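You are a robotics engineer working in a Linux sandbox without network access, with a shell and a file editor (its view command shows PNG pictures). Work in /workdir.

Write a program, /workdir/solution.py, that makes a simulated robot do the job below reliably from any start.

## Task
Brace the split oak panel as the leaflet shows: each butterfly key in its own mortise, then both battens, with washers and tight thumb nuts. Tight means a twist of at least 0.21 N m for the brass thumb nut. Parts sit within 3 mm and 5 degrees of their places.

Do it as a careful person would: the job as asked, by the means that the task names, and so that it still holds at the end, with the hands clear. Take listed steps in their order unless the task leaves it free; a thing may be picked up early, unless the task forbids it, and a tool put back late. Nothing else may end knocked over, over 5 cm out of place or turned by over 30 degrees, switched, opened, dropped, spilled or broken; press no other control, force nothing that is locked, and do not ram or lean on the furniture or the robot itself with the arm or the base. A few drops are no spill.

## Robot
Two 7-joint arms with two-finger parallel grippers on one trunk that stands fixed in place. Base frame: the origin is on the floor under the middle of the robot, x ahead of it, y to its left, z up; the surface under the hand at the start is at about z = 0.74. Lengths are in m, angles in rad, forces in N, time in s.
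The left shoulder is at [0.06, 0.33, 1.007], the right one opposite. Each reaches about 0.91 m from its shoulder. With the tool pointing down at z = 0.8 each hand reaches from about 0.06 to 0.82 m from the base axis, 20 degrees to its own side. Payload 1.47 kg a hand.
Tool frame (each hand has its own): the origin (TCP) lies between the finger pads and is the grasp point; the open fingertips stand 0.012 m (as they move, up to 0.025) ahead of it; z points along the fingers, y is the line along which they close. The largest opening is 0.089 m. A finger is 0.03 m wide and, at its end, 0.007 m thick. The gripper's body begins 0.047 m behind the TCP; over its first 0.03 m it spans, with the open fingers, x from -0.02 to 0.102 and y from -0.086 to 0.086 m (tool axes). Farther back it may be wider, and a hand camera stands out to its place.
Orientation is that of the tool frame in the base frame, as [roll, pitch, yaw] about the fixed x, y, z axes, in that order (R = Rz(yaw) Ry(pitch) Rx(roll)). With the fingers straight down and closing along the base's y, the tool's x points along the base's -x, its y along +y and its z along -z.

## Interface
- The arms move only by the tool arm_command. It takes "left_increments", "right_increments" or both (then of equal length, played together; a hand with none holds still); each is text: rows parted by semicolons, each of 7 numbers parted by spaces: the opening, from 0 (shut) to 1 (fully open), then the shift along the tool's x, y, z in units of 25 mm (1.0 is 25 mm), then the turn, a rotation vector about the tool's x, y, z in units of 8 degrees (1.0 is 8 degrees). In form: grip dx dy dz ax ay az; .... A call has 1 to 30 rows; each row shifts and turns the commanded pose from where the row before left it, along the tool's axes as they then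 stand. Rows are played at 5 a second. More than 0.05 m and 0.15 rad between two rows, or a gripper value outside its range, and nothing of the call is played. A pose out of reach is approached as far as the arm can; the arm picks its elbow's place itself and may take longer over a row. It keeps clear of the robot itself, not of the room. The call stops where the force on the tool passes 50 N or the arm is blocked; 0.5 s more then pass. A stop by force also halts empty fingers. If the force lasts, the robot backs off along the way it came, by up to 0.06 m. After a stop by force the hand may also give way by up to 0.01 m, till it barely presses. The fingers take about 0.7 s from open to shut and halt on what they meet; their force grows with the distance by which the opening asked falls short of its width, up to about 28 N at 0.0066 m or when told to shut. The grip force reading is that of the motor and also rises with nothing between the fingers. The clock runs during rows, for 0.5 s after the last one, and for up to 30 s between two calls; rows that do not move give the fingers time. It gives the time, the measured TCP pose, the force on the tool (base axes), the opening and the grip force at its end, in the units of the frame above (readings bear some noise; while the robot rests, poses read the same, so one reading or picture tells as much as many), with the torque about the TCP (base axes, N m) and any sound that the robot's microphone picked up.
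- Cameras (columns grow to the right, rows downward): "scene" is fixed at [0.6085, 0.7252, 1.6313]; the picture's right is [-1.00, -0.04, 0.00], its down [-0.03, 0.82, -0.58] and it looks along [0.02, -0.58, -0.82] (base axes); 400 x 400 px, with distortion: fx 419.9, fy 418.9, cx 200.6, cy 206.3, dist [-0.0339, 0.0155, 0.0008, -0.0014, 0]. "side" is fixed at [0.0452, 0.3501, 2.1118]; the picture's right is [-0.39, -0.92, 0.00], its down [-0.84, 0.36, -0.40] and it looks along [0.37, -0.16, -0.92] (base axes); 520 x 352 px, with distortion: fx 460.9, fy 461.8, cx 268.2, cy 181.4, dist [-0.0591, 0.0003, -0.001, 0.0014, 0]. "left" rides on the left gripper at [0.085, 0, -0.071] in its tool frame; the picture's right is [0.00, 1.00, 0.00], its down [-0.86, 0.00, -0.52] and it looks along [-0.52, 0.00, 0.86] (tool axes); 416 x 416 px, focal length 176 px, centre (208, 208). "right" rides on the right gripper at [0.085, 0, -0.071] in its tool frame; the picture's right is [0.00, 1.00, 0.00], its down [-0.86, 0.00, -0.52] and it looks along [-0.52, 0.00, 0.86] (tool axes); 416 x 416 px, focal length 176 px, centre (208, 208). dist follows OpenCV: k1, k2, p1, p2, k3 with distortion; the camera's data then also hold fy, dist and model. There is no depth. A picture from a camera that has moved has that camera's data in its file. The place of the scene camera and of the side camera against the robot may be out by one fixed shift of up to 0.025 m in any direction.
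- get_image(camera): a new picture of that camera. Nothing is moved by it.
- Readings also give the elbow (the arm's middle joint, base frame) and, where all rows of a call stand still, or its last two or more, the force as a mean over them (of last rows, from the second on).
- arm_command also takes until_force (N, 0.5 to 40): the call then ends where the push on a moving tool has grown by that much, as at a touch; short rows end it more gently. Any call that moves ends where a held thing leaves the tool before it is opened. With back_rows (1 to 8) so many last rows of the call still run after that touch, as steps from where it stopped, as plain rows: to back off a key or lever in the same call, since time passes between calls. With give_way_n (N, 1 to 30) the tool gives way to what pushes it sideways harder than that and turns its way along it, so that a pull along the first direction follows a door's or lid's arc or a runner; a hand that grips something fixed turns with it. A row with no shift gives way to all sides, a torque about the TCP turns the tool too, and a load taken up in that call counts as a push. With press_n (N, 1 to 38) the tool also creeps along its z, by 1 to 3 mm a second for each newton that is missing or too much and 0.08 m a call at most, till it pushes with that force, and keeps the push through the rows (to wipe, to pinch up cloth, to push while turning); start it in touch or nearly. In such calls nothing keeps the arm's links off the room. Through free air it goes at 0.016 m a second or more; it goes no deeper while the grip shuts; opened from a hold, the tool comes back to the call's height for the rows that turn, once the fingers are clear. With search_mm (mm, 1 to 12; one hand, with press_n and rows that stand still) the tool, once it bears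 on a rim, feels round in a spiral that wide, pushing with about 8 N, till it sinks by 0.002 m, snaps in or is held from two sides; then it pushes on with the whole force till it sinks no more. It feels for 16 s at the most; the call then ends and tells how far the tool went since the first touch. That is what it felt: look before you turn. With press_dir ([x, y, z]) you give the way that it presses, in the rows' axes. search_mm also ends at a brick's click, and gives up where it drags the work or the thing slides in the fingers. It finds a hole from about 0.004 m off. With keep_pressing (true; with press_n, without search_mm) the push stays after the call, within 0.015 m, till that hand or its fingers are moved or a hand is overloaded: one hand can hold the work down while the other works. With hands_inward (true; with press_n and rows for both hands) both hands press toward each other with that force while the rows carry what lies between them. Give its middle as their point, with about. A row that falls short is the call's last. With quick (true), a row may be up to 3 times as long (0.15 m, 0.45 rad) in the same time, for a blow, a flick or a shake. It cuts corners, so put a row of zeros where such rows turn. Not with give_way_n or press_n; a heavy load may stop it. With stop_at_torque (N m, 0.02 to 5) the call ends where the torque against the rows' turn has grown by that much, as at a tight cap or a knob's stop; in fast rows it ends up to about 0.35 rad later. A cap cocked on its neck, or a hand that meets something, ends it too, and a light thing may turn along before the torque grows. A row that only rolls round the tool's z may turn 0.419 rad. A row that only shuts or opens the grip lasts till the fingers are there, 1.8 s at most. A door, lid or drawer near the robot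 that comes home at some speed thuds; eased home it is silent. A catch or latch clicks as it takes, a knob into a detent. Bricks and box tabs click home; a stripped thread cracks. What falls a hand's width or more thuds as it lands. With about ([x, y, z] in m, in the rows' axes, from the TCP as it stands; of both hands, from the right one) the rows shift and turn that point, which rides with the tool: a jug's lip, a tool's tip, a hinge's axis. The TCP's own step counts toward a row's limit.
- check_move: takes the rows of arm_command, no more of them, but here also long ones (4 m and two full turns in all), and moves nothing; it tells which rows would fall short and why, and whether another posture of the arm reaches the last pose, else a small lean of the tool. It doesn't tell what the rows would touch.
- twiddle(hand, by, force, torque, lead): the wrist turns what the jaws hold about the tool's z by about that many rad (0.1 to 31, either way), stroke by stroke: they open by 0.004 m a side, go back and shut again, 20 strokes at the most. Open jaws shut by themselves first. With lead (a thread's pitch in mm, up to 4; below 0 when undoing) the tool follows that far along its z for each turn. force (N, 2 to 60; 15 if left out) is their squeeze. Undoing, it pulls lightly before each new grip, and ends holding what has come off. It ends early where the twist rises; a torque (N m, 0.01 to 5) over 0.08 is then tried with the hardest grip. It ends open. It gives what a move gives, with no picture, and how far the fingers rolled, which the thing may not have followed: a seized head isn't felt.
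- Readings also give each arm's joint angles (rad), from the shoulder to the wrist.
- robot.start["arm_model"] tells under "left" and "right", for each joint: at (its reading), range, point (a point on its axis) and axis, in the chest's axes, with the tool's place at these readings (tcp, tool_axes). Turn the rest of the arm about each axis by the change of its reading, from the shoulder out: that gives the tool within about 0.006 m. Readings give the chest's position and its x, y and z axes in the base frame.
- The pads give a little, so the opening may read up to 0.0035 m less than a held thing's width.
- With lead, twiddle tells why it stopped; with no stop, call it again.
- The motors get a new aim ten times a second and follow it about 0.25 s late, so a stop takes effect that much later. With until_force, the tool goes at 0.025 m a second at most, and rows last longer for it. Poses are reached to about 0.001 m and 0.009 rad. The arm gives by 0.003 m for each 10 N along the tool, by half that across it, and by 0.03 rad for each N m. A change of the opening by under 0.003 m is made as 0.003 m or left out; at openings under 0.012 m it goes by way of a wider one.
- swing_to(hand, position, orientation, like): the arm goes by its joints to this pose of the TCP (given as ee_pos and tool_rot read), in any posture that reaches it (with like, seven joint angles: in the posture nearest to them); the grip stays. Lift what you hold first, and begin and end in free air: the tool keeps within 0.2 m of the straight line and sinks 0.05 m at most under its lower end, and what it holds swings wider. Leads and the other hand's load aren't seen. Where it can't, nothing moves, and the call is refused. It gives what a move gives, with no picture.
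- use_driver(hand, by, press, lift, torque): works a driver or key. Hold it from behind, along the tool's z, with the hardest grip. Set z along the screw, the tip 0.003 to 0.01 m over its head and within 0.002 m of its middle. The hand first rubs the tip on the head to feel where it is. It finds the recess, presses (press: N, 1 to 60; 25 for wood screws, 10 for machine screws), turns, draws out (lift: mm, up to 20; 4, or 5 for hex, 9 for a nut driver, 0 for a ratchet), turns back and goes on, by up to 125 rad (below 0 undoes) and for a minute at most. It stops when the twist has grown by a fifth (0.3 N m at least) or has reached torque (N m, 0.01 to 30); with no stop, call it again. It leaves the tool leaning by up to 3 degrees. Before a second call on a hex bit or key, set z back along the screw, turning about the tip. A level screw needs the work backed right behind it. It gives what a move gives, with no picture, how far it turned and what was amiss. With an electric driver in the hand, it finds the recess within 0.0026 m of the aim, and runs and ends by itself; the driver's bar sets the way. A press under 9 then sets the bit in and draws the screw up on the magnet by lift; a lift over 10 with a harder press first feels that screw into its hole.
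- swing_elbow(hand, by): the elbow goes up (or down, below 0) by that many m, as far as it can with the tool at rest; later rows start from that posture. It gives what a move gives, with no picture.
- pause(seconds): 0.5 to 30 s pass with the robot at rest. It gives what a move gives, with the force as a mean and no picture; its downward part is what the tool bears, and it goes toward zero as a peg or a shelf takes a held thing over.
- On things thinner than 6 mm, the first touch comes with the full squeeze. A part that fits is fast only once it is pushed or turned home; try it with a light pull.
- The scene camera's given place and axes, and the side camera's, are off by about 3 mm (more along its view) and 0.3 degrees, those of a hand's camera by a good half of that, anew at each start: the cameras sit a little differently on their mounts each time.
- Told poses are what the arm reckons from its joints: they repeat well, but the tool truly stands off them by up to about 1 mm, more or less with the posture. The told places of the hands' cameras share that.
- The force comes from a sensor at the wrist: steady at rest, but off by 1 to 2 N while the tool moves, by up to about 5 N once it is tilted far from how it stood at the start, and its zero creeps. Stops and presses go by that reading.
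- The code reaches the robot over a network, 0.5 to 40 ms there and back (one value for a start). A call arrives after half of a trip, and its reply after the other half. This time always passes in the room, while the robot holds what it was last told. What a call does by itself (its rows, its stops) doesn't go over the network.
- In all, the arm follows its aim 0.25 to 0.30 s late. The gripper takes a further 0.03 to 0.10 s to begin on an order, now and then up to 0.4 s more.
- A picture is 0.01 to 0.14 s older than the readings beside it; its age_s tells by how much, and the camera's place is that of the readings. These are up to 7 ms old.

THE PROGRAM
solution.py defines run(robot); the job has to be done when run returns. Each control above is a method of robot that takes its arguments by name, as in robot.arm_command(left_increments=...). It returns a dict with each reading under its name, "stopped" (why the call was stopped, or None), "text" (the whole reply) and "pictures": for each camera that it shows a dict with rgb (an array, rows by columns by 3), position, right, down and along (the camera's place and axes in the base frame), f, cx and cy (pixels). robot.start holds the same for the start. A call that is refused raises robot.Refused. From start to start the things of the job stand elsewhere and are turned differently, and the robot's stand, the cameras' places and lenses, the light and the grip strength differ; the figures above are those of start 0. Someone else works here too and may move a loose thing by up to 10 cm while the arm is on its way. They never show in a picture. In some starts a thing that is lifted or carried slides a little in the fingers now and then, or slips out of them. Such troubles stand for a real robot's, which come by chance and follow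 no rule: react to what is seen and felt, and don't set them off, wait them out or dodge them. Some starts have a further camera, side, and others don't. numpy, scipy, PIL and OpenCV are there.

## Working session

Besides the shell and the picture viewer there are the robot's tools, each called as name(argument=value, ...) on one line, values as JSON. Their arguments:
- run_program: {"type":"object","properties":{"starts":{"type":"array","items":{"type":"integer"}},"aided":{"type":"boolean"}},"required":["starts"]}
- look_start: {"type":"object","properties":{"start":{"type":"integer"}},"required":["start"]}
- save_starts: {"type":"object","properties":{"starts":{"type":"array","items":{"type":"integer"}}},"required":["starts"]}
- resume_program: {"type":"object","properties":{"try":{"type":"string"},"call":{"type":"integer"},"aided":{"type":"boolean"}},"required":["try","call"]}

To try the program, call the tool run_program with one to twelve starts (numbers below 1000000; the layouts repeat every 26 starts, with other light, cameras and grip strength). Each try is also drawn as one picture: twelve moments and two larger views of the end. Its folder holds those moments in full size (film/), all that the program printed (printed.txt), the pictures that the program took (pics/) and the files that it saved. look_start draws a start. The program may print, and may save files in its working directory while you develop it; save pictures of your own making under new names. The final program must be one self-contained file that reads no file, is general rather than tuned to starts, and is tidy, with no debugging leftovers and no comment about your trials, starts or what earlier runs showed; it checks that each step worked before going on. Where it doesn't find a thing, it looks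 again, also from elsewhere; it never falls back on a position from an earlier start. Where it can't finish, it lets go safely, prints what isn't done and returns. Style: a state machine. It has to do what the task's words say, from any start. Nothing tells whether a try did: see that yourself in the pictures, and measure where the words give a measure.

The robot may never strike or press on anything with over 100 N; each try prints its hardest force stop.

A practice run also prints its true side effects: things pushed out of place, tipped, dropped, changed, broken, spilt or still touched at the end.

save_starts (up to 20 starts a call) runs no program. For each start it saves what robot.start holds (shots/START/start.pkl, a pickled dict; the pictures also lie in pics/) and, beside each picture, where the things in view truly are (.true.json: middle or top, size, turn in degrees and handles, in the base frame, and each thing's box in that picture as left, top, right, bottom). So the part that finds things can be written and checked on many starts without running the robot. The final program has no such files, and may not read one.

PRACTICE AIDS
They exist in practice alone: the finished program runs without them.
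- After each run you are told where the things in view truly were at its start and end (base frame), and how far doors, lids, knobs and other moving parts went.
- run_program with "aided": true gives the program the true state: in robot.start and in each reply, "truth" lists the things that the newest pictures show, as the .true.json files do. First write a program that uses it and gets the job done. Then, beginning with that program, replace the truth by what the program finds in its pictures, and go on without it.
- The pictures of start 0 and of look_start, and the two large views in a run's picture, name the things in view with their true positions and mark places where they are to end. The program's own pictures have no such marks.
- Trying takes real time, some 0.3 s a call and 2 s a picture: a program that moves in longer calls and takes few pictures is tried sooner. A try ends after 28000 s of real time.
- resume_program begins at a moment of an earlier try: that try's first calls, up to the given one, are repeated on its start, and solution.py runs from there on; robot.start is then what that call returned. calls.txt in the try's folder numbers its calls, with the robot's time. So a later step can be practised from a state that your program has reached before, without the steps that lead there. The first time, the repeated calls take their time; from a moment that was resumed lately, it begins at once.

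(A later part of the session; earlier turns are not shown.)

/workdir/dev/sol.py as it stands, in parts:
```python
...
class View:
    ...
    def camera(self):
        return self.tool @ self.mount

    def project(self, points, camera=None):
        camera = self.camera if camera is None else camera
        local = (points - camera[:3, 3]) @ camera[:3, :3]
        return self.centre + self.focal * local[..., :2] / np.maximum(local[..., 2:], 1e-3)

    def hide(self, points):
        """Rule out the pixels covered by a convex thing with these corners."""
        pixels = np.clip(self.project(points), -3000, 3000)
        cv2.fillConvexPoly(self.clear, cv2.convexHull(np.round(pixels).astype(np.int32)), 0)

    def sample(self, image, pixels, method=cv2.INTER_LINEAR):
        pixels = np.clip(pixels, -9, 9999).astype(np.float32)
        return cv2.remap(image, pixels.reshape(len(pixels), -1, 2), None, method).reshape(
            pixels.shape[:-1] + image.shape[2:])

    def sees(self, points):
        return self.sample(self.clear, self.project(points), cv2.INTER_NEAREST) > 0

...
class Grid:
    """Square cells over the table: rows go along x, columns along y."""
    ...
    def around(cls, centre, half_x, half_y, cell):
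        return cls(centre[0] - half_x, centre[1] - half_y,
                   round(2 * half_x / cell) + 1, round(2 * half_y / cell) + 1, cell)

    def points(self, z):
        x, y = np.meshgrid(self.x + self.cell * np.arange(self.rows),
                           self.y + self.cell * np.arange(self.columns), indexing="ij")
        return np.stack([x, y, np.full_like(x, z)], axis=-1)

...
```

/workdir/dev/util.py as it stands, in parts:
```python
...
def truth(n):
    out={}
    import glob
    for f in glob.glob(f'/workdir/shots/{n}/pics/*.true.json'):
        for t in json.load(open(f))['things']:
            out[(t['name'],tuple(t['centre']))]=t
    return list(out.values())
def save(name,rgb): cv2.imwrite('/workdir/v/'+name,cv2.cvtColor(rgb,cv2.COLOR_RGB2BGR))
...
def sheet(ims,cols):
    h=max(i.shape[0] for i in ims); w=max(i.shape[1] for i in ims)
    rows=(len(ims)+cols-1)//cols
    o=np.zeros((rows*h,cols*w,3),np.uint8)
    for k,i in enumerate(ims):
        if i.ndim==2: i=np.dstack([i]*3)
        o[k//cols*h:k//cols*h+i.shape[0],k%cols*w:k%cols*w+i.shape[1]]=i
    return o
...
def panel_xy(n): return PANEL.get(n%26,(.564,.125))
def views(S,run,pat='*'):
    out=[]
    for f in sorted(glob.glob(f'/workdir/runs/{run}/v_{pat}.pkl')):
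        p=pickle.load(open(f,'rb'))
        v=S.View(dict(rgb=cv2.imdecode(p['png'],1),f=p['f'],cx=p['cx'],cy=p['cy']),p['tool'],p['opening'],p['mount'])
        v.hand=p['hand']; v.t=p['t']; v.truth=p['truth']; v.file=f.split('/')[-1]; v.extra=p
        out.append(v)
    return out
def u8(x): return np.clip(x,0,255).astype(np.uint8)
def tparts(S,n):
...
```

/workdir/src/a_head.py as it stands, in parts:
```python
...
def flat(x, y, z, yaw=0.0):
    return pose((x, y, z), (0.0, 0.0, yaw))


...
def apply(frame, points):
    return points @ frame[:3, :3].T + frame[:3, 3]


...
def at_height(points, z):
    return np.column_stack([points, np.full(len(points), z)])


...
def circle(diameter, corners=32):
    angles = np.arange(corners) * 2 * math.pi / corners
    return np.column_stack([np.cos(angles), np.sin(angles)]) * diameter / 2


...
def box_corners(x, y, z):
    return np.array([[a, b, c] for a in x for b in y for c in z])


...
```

run_program(starts=[17,18,19,20,21,22,23,24,25], aided=true)

```text
start 17: the program ran to its end; ended at 83 s after 63 calls; force stops 0; side effects: none; picture: runs/011_start17/film.png
truly, at the start (base frame, m): small butterfly key middle [0.806, -0.201, 0.751], turned -39.0 degrees; large butterfly key middle [0.421, 0.333, 0.751], turned 100.0 degrees; medium butterfly key middle [0.327, 0.324, 0.751], turned 30.0 degrees; extra large butterfly key middle [0.708, -0.206, 0.751], turned 5.0 degrees; pale batten middle [0.571, 0.351, 0.749], turned -102.0 degrees; pale batten middle [0.62, -0.116, 0.749], turned 88.0 degrees; thick white washer middle [0.721, 0.155, 0.744], turned 173.0 degrees; thick white washer middle [0.423, 0.225, 0.744], turned -51.0 degrees; thick white washer middle [0.493, -0.147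, 0.744], turned 86.0 degrees; thick white washer middle [0.707, -0.008, 0.744], turned -112.0 degrees; brass thumb nut middle [0.806, 0.399, 0.748], turned -27.0 degrees; brass thumb nut middle [0.655, 0.471, 0.748], turned -28.0 degrees; brass thumb nut middle [0.72, 0.085, 0.748], turned 136.0 degrees; brass thumb nut middle [0.637, -0.199, 0.748], turned -34.0 degrees; split oak panel middle [0.564, 0.125, 0.776], turned -90.0 degrees; gilt capital middle [0.384, -0.288, 0.748], turned -90.0 degrees
truly, at the end (base frame, m): small butterfly key middle [0.806, -0.201, 0.751], turned -39.0 degrees; large butterfly key middle [0.421, 0.333, 0.751], turned 100.0 degrees; medium butterfly key middle [0.327, 0.324, 0.751], turned 30.0 degrees; extra large butterfly key middle [0.708, -0.206, 0.751], turned 5.0 degrees; pale batten middle [0.571, 0.351, 0.749], turned -102.0 degrees; pale batten middle [0.62, -0.116, 0.749], turned 88.0 degrees; thick white washer middle [0.721, 0.155, 0.744], turned 173.0 degrees; thick white washer middle [0.423, 0.225, 0.744], turned -51.0 degrees; thick white washer middle [0.493, -0.147, 0.744], turned 86.0 degrees; thick white washer middle [0.707, -0.008, 0.744], turned -112.0 degrees; brass thumb nut middle [0.806, 0.399, 0.748], turned -27.0 degrees; brass thumb nut middle [0.655, 0.471, 0.748], turned -28.0 degrees; brass thumb nut middle [0.72, 0.085, 0.748], turned 136.0 degrees; brass thumb nut middle [0.637, -0.199, 0.748], turned -34.0 degrees; red column middle [0.414, -0.41, 0.79], turned -90.0 degrees; blue column middle [0.469, -0.41, 0.79], turned -90.0 degrees
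[0.5638 0.1259 0.7699] -0.08 [0.5641 0.1252 0.7704] -0.31

start 18: the program ran to its end; ended at 75 s after 63 calls; force stops 0; side effects: none; picture: runs/011_start18/film.png
truly, at the start (base frame, m): small butterfly key middle [0.31, 0.002, 0.751], turned -151.0 degrees; large butterfly key middle [0.481, 0.472, 0.751], turned -62.0 degrees; medium butterfly key middle [0.647, 0.456, 0.751], turned -28.0 degrees; extra large butterfly key middle [0.516, -0.215, 0.751], turned 160.0 degrees; pale batten middle [0.56, 0.359, 0.749], turned -97.0 degrees; pale batten middle [0.54, -0.114, 0.749], turned -92.0 degrees; thick white washer middle [0.727, 0.259, 0.744], turned 169.0 degrees; thick white washer middle [0.411, 0.208, 0.744], turned -168.0 degrees; thick white washer middle [0.364, 0.017, 0.744], turned 155.0 degrees; thick white washer middle [0.715, -0.19, 0.744], turned 171.0 degrees; brass thumb nut middle [0.311, 0.371, 0.748], turned -148.0 degrees; brass thumb nut middle [0.702, 0.377, 0.748], turned 88.0 degrees; brass thumb nut middle [0.598, -0.165, 0.748], turned 23.0 degrees; brass thumb nut middle [0.724, -0.126, 0.748], turned 128.0 degrees; split oak panel middle [0.564, 0.125, 0.776], turned -90.0 degrees; gilt capital middle [0.384, -0.288, 0.748], turned -90.0 degrees
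truly, at the end (base frame, m): small butterfly key middle [0.31, 0.002, 0.751], turned -151.0 degrees; large butterfly key middle [0.481, 0.472, 0.751], turned -62.0 degrees; medium butterfly key middle [0.647, 0.456, 0.751], turned -28.0 degrees; extra large butterfly key middle [0.516, -0.215, 0.751], turned 160.0 degrees; pale batten middle [0.56, 0.359, 0.749], turned -97.0 degrees; pale batten middle [0.54, -0.114, 0.749], turned -92.0 degrees; thick white washer middle [0.727, 0.259, 0.744], turned 169.0 degrees; thick white washer middle [0.411, 0.208, 0.744], turned -168.0 degrees; thick white washer middle [0.364, 0.017, 0.744], turned 155.0 degrees; thick white washer middle [0.715, -0.19, 0.744], turned 171.0 degrees; brass thumb nut middle [0.311, 0.371, 0.748], turned -148.0 degrees; brass thumb nut middle [0.702, 0.377, 0.748], turned 88.0 degrees; brass thumb nut middle [0.598, -0.165, 0.748], turned 23.0 degrees; brass thumb nut middle [0.724, -0.126, 0.748], turned 128.0 degrees; red column middle [0.414, -0.41, 0.79], turned -90.0 degrees; blue column middle [0.469, -0.41, 0.79], turned -90.0 degrees
[0.5641 0.1251 0.7696] -0.35 [0.5645 0.1246 0.7703] -0.35

start 19: the program ran to its end; ended at 82 s after 63 calls; force stops 0; side effects: none; picture: runs/011_start19/film.png
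truly, at the start (base frame, m): small butterfly key middle [0.767, -0.148, 0.751], turned -50.0 degrees; large butterfly key middle [0.436, 0.456, 0.751], turned 31.0 degrees; medium butterfly key middle [0.462, 0.373, 0.751], turned 39.0 degrees; extra large butterfly key middle [0.336, -0.104, 0.751], turned -170.0 degrees; pale batten middle [0.655, 0.389, 0.749], turned -92.0 degrees; pale batten middle [0.682, -0.208, 0.749], turned 85.0 degrees; thick white washer middle [0.728, 0.078, 0.744], turned -51.0 degrees; thick white washer middle [0.795, 0.393, 0.744], turned 82.0 degrees; thick white washer middle [0.721, 0.292, 0.744], turned -72.0 degrees; thick white washer middle [0.716, 0.187, 0.744], turned -14.0 degrees; brass thumb nut middle [0.871, 0.473, 0.748], turned 112.0 degrees; brass thumb nut middle [0.557, 0.443, 0.748], turned 141.0 degrees; brass thumb nut middle [0.688, -0.108, 0.748], turned 72.0 degrees; brass thumb nut middle [0.735, -0.087, 0.748], turned -88.0 degrees; split oak panel middle [0.564, 0.125, 0.776], turned -90.0 degrees; gilt capital middle [0.444, -0.288, 0.748], turned -90.0 degrees
truly, at the end (base frame, m): small butterfly key middle [0.767, -0.148, 0.751], turned -50.0 degrees; large butterfly key middle [0.436, 0.456, 0.751], turned 31.0 degrees; medium butterfly key middle [0.462, 0.373, 0.751], turned 39.0 degrees; extra large butterfly key middle [0.336, -0.104, 0.751], turned -170.0 degrees; pale batten middle [0.655, 0.389, 0.749], turned -92.0 degrees; pale batten middle [0.682, -0.208, 0.749], turned 85.0 degrees; thick white washer middle [0.728, 0.078, 0.744], turned -51.0 degrees; thick white washer middle [0.795, 0.393, 0.744], turned 82.0 degrees; thick white washer middle [0.721, 0.292, 0.744], turned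 -72.0 degrees; thick white washer middle [0.716, 0.187, 0.744], turned -14.0 degrees; brass thumb nut middle [0.871, 0.473, 0.748], turned 112.0 degrees; brass thumb nut middle [0.557, 0.443, 0.748], turned 141.0 degrees; brass thumb nut middle [0.688, -0.108, 0.748], turned 72.0 degrees; brass thumb nut middle [0.735, -0.087, 0.748], turned -88.0 degrees; red column middle [0.414, -0.41, 0.79], turned -90.0 degrees; gilt gable middle [0.349, -0.55, 0.767], turned -90.0 degrees
[0.564  0.1254 0.7688] -0.1 [0.5638 0.1253 0.7696] -0.13

start 20: the program ran to its end; ended at 77 s after 63 calls; force stops 0; side effects: none; picture: runs/011_start20/film.png
truly, at the start (base frame, m): small butterfly key middle [0.388, 0.001, 0.751], turned -25.0 degrees; large butterfly key middle [0.406, 0.212, 0.751], turned 26.0 degrees; medium butterfly key middle [0.696, 0.472, 0.751], turned -45.0 degrees; extra large butterfly key middle [0.375, 0.119, 0.751], turned 36.0 degrees; pale batten middle [0.567, 0.353, 0.749], turned -89.0 degrees; pale batten middle [0.536, -0.108, 0.749], turned -88.0 degrees; thick white washer middle [0.724, 0.277, 0.744], turned 171.0 degrees; thick white washer middle [0.717, 0.342, 0.744], turned 13.0 degrees; thick white washer middle [0.707, -0.098, 0.744], turned -31.0 degrees; thick white washer middle [0.741, -0.018, 0.744], turned 95.0 degrees; brass thumb nut middle [0.637, 0.442, 0.748], turned -78.0 degrees; brass thumb nut middle [0.771, 0.466, 0.748], turned -119.0 degrees; brass thumb nut middle [0.638, -0.154, 0.748], turned 175.0 degrees; brass thumb nut middle [0.438, -0.167, 0.748], turned 67.0 degrees; gilt capital middle [0.384, -0.288, 0.748], turned -90.0 degrees; gilt capital middle [0.444, -0.288, 0.748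], turned -90.0 degrees
truly, at the end (base frame, m): small butterfly key middle [0.388, 0.001, 0.751], turned -25.0 degrees; large butterfly key middle [0.406, 0.212, 0.751], turned 26.0 degrees; medium butterfly key middle [0.696, 0.472, 0.751], turned -45.0 degrees; extra large butterfly key middle [0.375, 0.119, 0.751], turned 36.0 degrees; pale batten middle [0.567, 0.353, 0.749], turned -89.0 degrees; pale batten middle [0.536, -0.108, 0.749], turned -88.0 degrees; thick white washer middle [0.724, 0.277, 0.744], turned 171.0 degrees; thick white washer middle [0.717, 0.342, 0.744], turned 13.0 degrees; thick white washer middle [0.707, -0.098, 0.744], turned -31.0 degrees; thick white washer middle [0.741, -0.018, 0.744], turned 95.0 degrees; brass thumb nut middle [0.637, 0.442, 0.748], turned -78.0 degrees; brass thumb nut middle [0.771, 0.466, 0.748], turned -119.0 degrees; brass thumb nut middle [0.638, -0.154, 0.748], turned 175.0 degrees; brass thumb nut middle [0.438, -0.167, 0.748], turned 67.0 degrees; red column middle [0.414, -0.41, 0.79], turned -90.0 degrees; blue column middle [0.469, -0.41, 0.79], turned -90.0 degrees
[0.5638 0.1255 0.7698] -0.19 [0.5637 0.1253 0.7692] -0.31

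start 21: the program ran to its end; ended at 78 s after 63 calls; force stops 0; side effects: none; picture: runs/011_start21/film.png
truly, at the start (base frame, m): small butterfly key middle [0.705, 0.087, 0.751], turned -32.0 degrees; large butterfly key middle [0.44, 0.424, 0.751], turned 120.0 degrees; medium butterfly key middle [0.523, 0.471, 0.751], turned -88.0 degrees; extra large butterfly key middle [0.858, -0.151, 0.751], turned 139.0 degrees; pale batten middle [0.546, 0.347, 0.749], turned -85.0 degrees; pale batten middle [0.577, -0.116, 0.749], turned 86.0 degrees; thick white washer middle [0.72, 0.207, 0.744], turned 177.0 degrees; thick white washer middle [0.696, 0.28, 0.744], turned -166.0 degrees; thick white washer middle [0.703, 0.013, 0.744], turned 162.0 degrees; thick white washer middle [0.79, -0.121, 0.744], turned 4.0 degrees; brass thumb nut middle [0.62, 0.43, 0.748], turned -46.0 degrees; brass thumb nut middle [0.739, 0.394, 0.748], turned 75.0 degrees; brass thumb nut middle [0.714, -0.056, 0.748], turned 11.0 degrees; brass thumb nut middle [0.649, -0.202, 0.748], turned 107.0 degrees; split oak panel middle [0.564, 0.125, 0.776], turned -90.0 degrees; gilt capital middle [0.444, -0.288, 0.748], turned -90.0 degrees
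truly, at the end (base frame, m): small butterfly key middle [0.705, 0.087, 0.751], turned -32.0 degrees; large butterfly key middle [0.44, 0.424, 0.751], turned 120.0 degrees; medium butterfly key middle [0.523, 0.471, 0.751], turned -88.0 degrees; extra large butterfly key middle [0.858, -0.151, 0.751], turned 139.0 degrees; pale batten middle [0.546, 0.347, 0.749], turned -85.0 degrees; pale batten middle [0.577, -0.116, 0.749], turned 86.0 degrees; thick white washer middle [0.72, 0.207, 0.744], turned 177.0 degrees; thick white washer middle [0.696, 0.28, 0.744], turned -166.0 degrees; thick white washer middle [0.703, 0.013, 0.744], turned 162.0 degrees; thick white washer middle [0.79, -0.121, 0.744], turned 4.0 degrees; brass thumb nut middle [0.62, 0.43, 0.748], turned -46.0 degrees; brass thumb nut middle [0.739, 0.394, 0.748], turned 75.0 degrees; brass thumb nut middle [0.714, -0.056, 0.748], turned 11.0 degrees; brass thumb nut middle [0.649, -0.202, 0.748], turned 107.0 degrees; red column middle [0.414, -0.41, 0.79], turned -90.0 degrees; blue column middle [0.469, -0.41, 0.79], turned -90.0 degrees
[0.5637 0.1252 0.7697] -0.98 [0.5644 0.1253 0.769 ] -0.15

start 22: the program ran to its end; ended at 78 s after 63 calls; force stops 0; side effects: none; picture: runs/011_start22/film.png
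truly, at the start (base frame, m): small butterfly key middle [0.697, -0.169, 0.751], turned 45.0 degrees; large butterfly key middle [0.585, 0.339, 0.751], turned -57.0 degrees; medium butterfly key middle [0.46, 0.366, 0.751], turned 172.0 degrees; extra large butterfly key middle [0.49, -0.143, 0.751], turned -102.0 degrees; pale batten middle [0.339, 0.334, 0.749], turned -1.0 degrees; pale batten middle [0.792, -0.217, 0.749], turned 179.0 degrees; thick white washer middle [0.389, 0.248, 0.744], turned -132.0 degrees; thick white washer middle [0.715, 0.164, 0.744], turned 178.0 degrees; thick white washer middle [0.415, 0.041, 0.744], turned -155.0 degrees; thick white washer middle [0.711, 0.104, 0.744], turned 9.0 degrees; brass thumb nut middle [0.704, 0.441, 0.748], turned 27.0 degrees; brass thumb nut middle [0.668, 0.365, 0.748], turned -70.0 degrees; brass thumb nut middle [0.714, -0.105, 0.748], turned 161.0 degrees; brass thumb nut middle [0.598, -0.121, 0.748], turned 133.0 degrees; gilt capital middle [0.444, -0.288, 0.748], turned -90.0 degrees; gilt capital middle [0.384, -0.288, 0.748], turned -90.0 degrees
truly, at the end (base frame, m): small butterfly key middle [0.697, -0.169, 0.751], turned 45.0 degrees; large butterfly key middle [0.585, 0.339, 0.751], turned -57.0 degrees; medium butterfly key middle [0.46, 0.366, 0.751], turned 172.0 degrees; extra large butterfly key middle [0.49, -0.143, 0.751], turned -102.0 degrees; pale batten middle [0.339, 0.334, 0.749], turned -1.0 degrees; pale batten middle [0.792, -0.217, 0.749], turned 179.0 degrees; thick white washer middle [0.389, 0.248, 0.744], turned -132.0 degrees; thick white washer middle [0.715, 0.164, 0.744], turned 178.0 degrees; thick white washer middle [0.415, 0.041, 0.744], turned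 -155.0 degrees; thick white washer middle [0.711, 0.104, 0.744], turned 9.0 degrees; brass thumb nut middle [0.704, 0.441, 0.748], turned 27.0 degrees; brass thumb nut middle [0.668, 0.365, 0.748], turned -70.0 degrees; brass thumb nut middle [0.714, -0.105, 0.748], turned 161.0 degrees; brass thumb nut middle [0.598, -0.121, 0.748], turned 133.0 degrees; red column middle [0.414, -0.41, 0.79], turned -90.0 degrees; gilt gable middle [0.349, -0.55, 0.767], turned -90.0 degrees
[0.5636 0.125  0.7684] -0.02 [0.5635 0.1258 0.7703] -0.13

start 23: the program ran to its end; ended at 82 s after 63 calls; force stops 0; side effects: none; picture: runs/011_start23/film.png
truly, at the start (base frame, m): small butterfly key middle [0.601, -0.144, 0.751], turned -166.0 degrees; large butterfly key middle [0.328, 0.381, 0.751], turned 59.0 degrees; medium butterfly key middle [0.588, 0.451, 0.751], turned 65.0 degrees; extra large butterfly key middle [0.377, -0.071, 0.751], turned 113.0 degrees; pale batten middle [0.622, 0.355, 0.749], turned -83.0 degrees; pale batten middle [0.538, -0.085, 0.749], turned -89.0 degrees; thick white washer middle [0.729, 0.064, 0.744], turned -102.0 degrees; thick white washer middle [0.721, 0.125, 0.744], turned 115.0 degrees; thick white washer middle [0.424, 0.101, 0.744], turned -19.0 degrees; thick white washer middle [0.718, 0.211, 0.744], turned 31.0 degrees; brass thumb nut middle [0.777, 0.406, 0.748], turned -100.0 degrees; brass thumb nut middle [0.81, 0.486, 0.748], turned -40.0 degrees; brass thumb nut middle [0.735, -0.17, 0.748], turned -92.0 degrees; brass thumb nut middle [0.73, -0.057, 0.748], turned 122.0 degrees; split oak panel middle [0.564, 0.125, 0.776], turned -90.0 degrees; gilt capital middle [0.384, -0.288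, 0.748], turned -90.0 degrees
truly, at the end (base frame, m): small butterfly key middle [0.601, -0.144, 0.751], turned -166.0 degrees; large butterfly key middle [0.328, 0.381, 0.751], turned 59.0 degrees; medium butterfly key middle [0.588, 0.451, 0.751], turned 65.0 degrees; extra large butterfly key middle [0.377, -0.071, 0.751], turned 113.0 degrees; pale batten middle [0.622, 0.355, 0.749], turned -83.0 degrees; pale batten middle [0.538, -0.085, 0.749], turned -89.0 degrees; thick white washer middle [0.729, 0.064, 0.744], turned -102.0 degrees; thick white washer middle [0.721, 0.125, 0.744], turned 115.0 degrees; thick white washer middle [0.424, 0.101, 0.744], turned -19.0 degrees; thick white washer middle [0.718, 0.211, 0.744], turned 31.0 degrees; brass thumb nut middle [0.777, 0.406, 0.748], turned -100.0 degrees; brass thumb nut middle [0.81, 0.486, 0.748], turned -40.0 degrees; brass thumb nut middle [0.735, -0.17, 0.748], turned -92.0 degrees; brass thumb nut middle [0.73, -0.057, 0.748], turned 122.0 degrees; red column middle [0.414, -0.41, 0.79], turned -90.0 degrees; blue column middle [0.469, -0.41, 0.79], turned -90.0 degrees
[0.5646 0.1252 0.7699] -0.07 [0.5634 0.1255 0.7701] -0.15

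start 24: the program ran to its end; ended at 76 s after 63 calls; force stops 0; side effects: none; picture: runs/011_start24/film.png
truly, at the start (base frame, m): small butterfly key middle [0.349, 0.135, 0.751], turned 58.0 degrees; large butterfly key middle [0.667, 0.453, 0.751], turned -89.0 degrees; medium butterfly key middle [0.753, 0.406, 0.751], turned 41.0 degrees; extra large butterfly key middle [0.72, -0.135, 0.751], turned -19.0 degrees; pale batten middle [0.581, 0.354, 0.749], turned -80.0 degrees; pale batten middle [0.41, -0.099, 0.749], turned -1.0 degrees; thick white washer middle [0.725, 0.166, 0.744], turned -24.0 degrees; thick white washer middle [0.72, 0.12, 0.744], turned -159.0 degrees; thick white washer middle [0.803, -0.159, 0.744], turned -124.0 degrees; thick white washer middle [0.493, -0.104, 0.744], turned 100.0 degrees; brass thumb nut middle [0.426, 0.363, 0.748], turned -44.0 degrees; brass thumb nut middle [0.562, 0.456, 0.748], turned -29.0 degrees; brass thumb nut middle [0.359, -0.132, 0.748], turned -47.0 degrees; brass thumb nut middle [0.482, -0.151, 0.748], turned 17.0 degrees; gilt capital middle [0.444, -0.288, 0.748], turned -90.0 degrees; gilt capital middle [0.384, -0.288, 0.748], turned -90.0 degrees
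truly, at the end (base frame, m): small butterfly key middle [0.349, 0.135, 0.751], turned 58.0 degrees; large butterfly key middle [0.667, 0.453, 0.751], turned -89.0 degrees; medium butterfly key middle [0.753, 0.406, 0.751], turned 41.0 degrees; extra large butterfly key middle [0.648, -0.163, 0.751], turned -19.0 degrees; pale batten middle [0.581, 0.354, 0.749], turned -80.0 degrees; pale batten middle [0.41, -0.099, 0.749], turned -1.0 degrees; thick white washer middle [0.725, 0.166, 0.744], turned -24.0 degrees; thick white washer middle [0.72, 0.12, 0.744], turned -159.0 degrees; thick white washer middle [0.803, -0.159, 0.744], turned -124.0 degrees; thick white washer middle [0.493, -0.104, 0.744], turned 100.0 degrees; brass thumb nut middle [0.426, 0.363, 0.748], turned -44.0 degrees; brass thumb nut middle [0.562, 0.456, 0.748], turned -29.0 degrees; brass thumb nut middle [0.359, -0.132, 0.748], turned -47.0 degrees; brass thumb nut middle [0.482, -0.151, 0.748], turned 17.0 degrees; red column middle [0.414, -0.41, 0.79], turned -90.0 degrees; gilt gable middle [0.349, -0.55, 0.767], turned -90.0 degrees
[0.564  0.1245 0.7709] -0.04 [0.565  0.1255 0.7714] -0.14

start 25: the program ran to its end; ended at 77 s after 63 calls; force stops 0; side effects: none; picture: runs/011_start25/film.png
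truly, at the start (base frame, m): small butterfly key middle [0.723, -0.025, 0.751], turned 140.0 degrees; large butterfly key middle [0.35, 0.302, 0.751], turned -66.0 degrees; medium butterfly key middle [0.477, 0.317, 0.751], turned -179.0 degrees; extra large butterfly key middle [0.449, -0.294, 0.751], turned -61.0 degrees; pale batten middle [0.64, 0.249, 0.749], turned 86.0 degrees; pale batten middle [0.435, -0.207, 0.749], turned -93.0 degrees; thick white washer middle [0.733, 0.093, 0.744], turned 28.0 degrees; thick white washer middle [0.805, 0.323, 0.744], turned -24.0 degrees; thick white washer middle [0.652, -0.205, 0.744], turned 39.0 degrees; thick white washer middle [0.69, -0.269, 0.744], turned -83.0 degrees; brass thumb nut middle [0.662, 0.366, 0.748], turned 80.0 degrees; brass thumb nut middle [0.72, 0.156, 0.748], turned -6.0 degrees; brass thumb nut middle [0.749, -0.265, 0.748], turned -40.0 degrees; brass thumb nut middle [0.373, -0.295, 0.748], turned 61.0 degrees; split oak panel middle [0.564, 0.025, 0.776], turned -90.0 degrees; gilt capital middle [0.384, -0.388, 0.748], turned -90.0 degrees
truly, at the end (base frame, m): small butterfly key middle [0.723, -0.025, 0.751], turned 140.0 degrees; large butterfly key middle [0.35, 0.302, 0.751], turned -66.0 degrees; medium butterfly key middle [0.477, 0.317, 0.751], turned -179.0 degrees; extra large butterfly key middle [0.449, -0.294, 0.751], turned -61.0 degrees; pale batten middle [0.64, 0.249, 0.749], turned 86.0 degrees; pale batten middle [0.435, -0.207, 0.749], turned -93.0 degrees; thick white washer middle [0.733, 0.093, 0.744], turned 28.0 degrees; thick white washer middle [0.805, 0.323, 0.744], turned -24.0 degrees; thick white washer middle [0.652, -0.205, 0.744], turned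 39.0 degrees; thick white washer middle [0.69, -0.269, 0.744], turned -83.0 degrees; brass thumb nut middle [0.662, 0.366, 0.748], turned 80.0 degrees; brass thumb nut middle [0.72, 0.156, 0.748], turned -6.0 degrees; brass thumb nut middle [0.749, -0.265, 0.748], turned -40.0 degrees; brass thumb nut middle [0.373, -0.295, 0.748], turned 61.0 degrees; red column middle [0.414, -0.51, 0.79], turned -90.0 degrees; blue column middle [0.469, -0.51, 0.79], turned -90.0 degrees
[0.5644 0.0249 0.7698] 0.07 [0.5639 0.0247 0.7703] -0.11
```

```bash
cd /workdir && cat > /tmp/a.py <<'E'
import sys; sys.path.insert(0,'/workdir/dev')
from util import *; import sol as S
V=views(S,'010_start11','*survey')+views(S,'010_start11','*close')[::4]
save('a.png',sheet([u8(v.rgb) for v in V],4))
E
python3 /tmp/a.py
```

```text
(no output)
```

View /workdir/v/a.png

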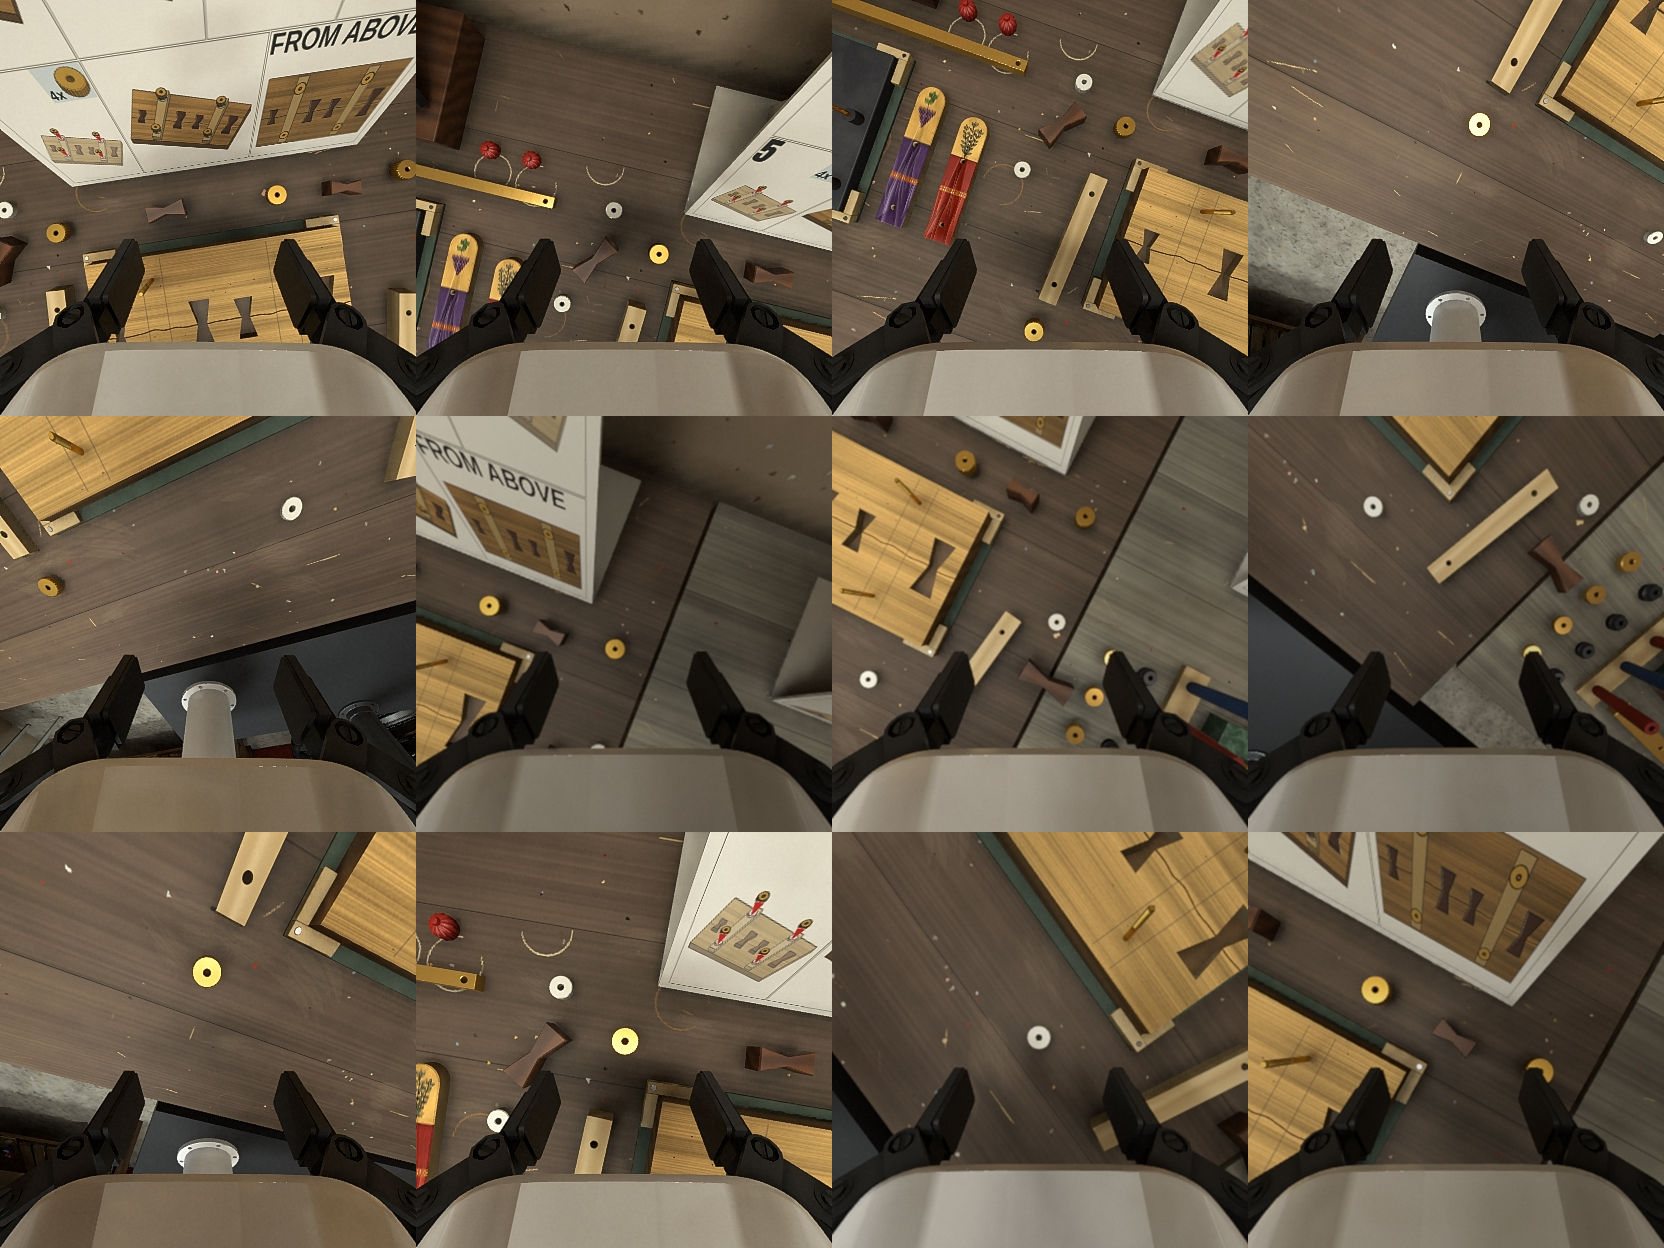

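```bash
cd /workdir && cat > /tmp/a.py <<'E'
import sys; sys.path.insert(0,'/workdir/dev')
from util import *; import sol as S, glob
M=np.array([[1/3,1,.5],[1/3,-1,.5],[1/3,0,-1]],np.float32)
def contrast(v):
    t=v.log@M
    sc,of=np.array([40,250,120],np.float32),np.array([0,100,90],np.float32)
    code=np.clip(t*sc+of,1,254).astype(np.uint8)
    r,c=np.nonzero(v.clear==0); code[r,c]=((r+c)%2*255)[:,None]
    return t-(cv2.medianBlur(code,71)+.5-of)/sc
import collections
st=collections.defaultdict(list)
for n in range(9,26):
    run=glob.glob(f'runs/01[01]_start{n}')[0][5:]
    px,py=panel_xy(n)
    for v in views(S,run,'*survey'):
        v.hide(S.box_corners((px-.113,px+.113),(py-.183,py+.183),(.74,.77)))
        v.hide(S.box_corners((px+.2,px+.4),(py-.21,py+.21),(.74,))); v.hide(np.vstack([S.box_corners((px+.2,),(py-.21,py+.21),(.74,)),S.box_corners((px+.35,),(py-.21,py+.21),(1.01,))]))
        C=contrast(v)
        P=[(sh.kind,sh,f) for sh,f in tparts(S,n)]+[('cap',S.NUT,S.flat(*t['centre'][:2],.74)) for t in truth(n) if t['name']=='gilt capital']
        for k,sh,f in P:
            if np.hypot(*(v.camera[:2,3]-f[:2,3]))>.18: continue
            pts=S.at_height(S.circle(.016,12) if sh.round else np.c_[np.linspace(-.3,.3,12)*sh.length,np.zeros(12)],sh.height)
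            pts=S.apply(f,pts)
            if not v.sees(pts).all(): continue
            st[k].append(np.median(v.sample(C,v.project(pts)),axis=0))
        g=S.Grid.around(v.camera[:2,3],.12,.12,.02).points(.74).reshape(-1,3); g=g[v.sees(g)&(g[:,0]>.32)&(np.abs(g[:,1]-py)<.34)]
        if len(g): st['table']+=list(v.sample(C,v.project(g)))
np.set_printoptions(precision=2,suppress=True,linewidth=150)
for k,a in st.items():
    a=np.array(a); print(k,len(a))
    for i,nm in enumerate(('lum','red','yel')): print('  ',nm,np.percentile(a[:,i],[0,2,10,50,90,98,100]))
E
python3 /tmp/a.py
```

```text
washer 89
   lum [0.87 0.88 0.95 1.04 1.09 1.13 1.14]
   red [-0.17 -0.15 -0.14 -0.12 -0.11 -0.1  -0.1 ]
   yel [-0.2  -0.18 -0.17 -0.14 -0.12 -0.11 -0.11]
nut 108
   lum [0.08 0.1  0.26 0.75 0.98 1.11 1.14]
   red [-0.17 -0.15 -0.08  0.08  0.13  0.15  0.16]
   yel [-0.1   0.14  0.39  0.66  0.73  0.77  0.8 ]
table 11929
   lum [-1.53 -0.37 -0.16 -0.01  0.11  0.79  1.15]
   red [-0.15 -0.04 -0.02 -0.    0.02  0.08  0.44]
   yel [-0.22 -0.05 -0.02 -0.    0.04  0.21  1.16]
key 102
   lum [-0.22 -0.1  -0.02  0.15  0.28  0.36  0.37]
   red [0.   0.01 0.02 0.08 0.16 0.19 0.21]
   yel [-0.06 -0.05 -0.04  0.04  0.16  0.22  0.25]
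batten 38
   lum [0.43 0.45 0.64 0.73 0.78 0.8  0.81]
   red [-0.03 -0.02 -0.02  0.    0.02  0.03  0.04]
   yel [0.06 0.08 0.11 0.15 0.19 0.2  0.21]
cap 27
   lum [-0.02 -0.01 -0.    0.45  0.72  0.77  0.77]
   red [-0.09 -0.06 -0.03  0.19  0.22  0.23  0.23]
   yel [0.   0.09 0.18 0.6  0.68 0.68 0.68]
```

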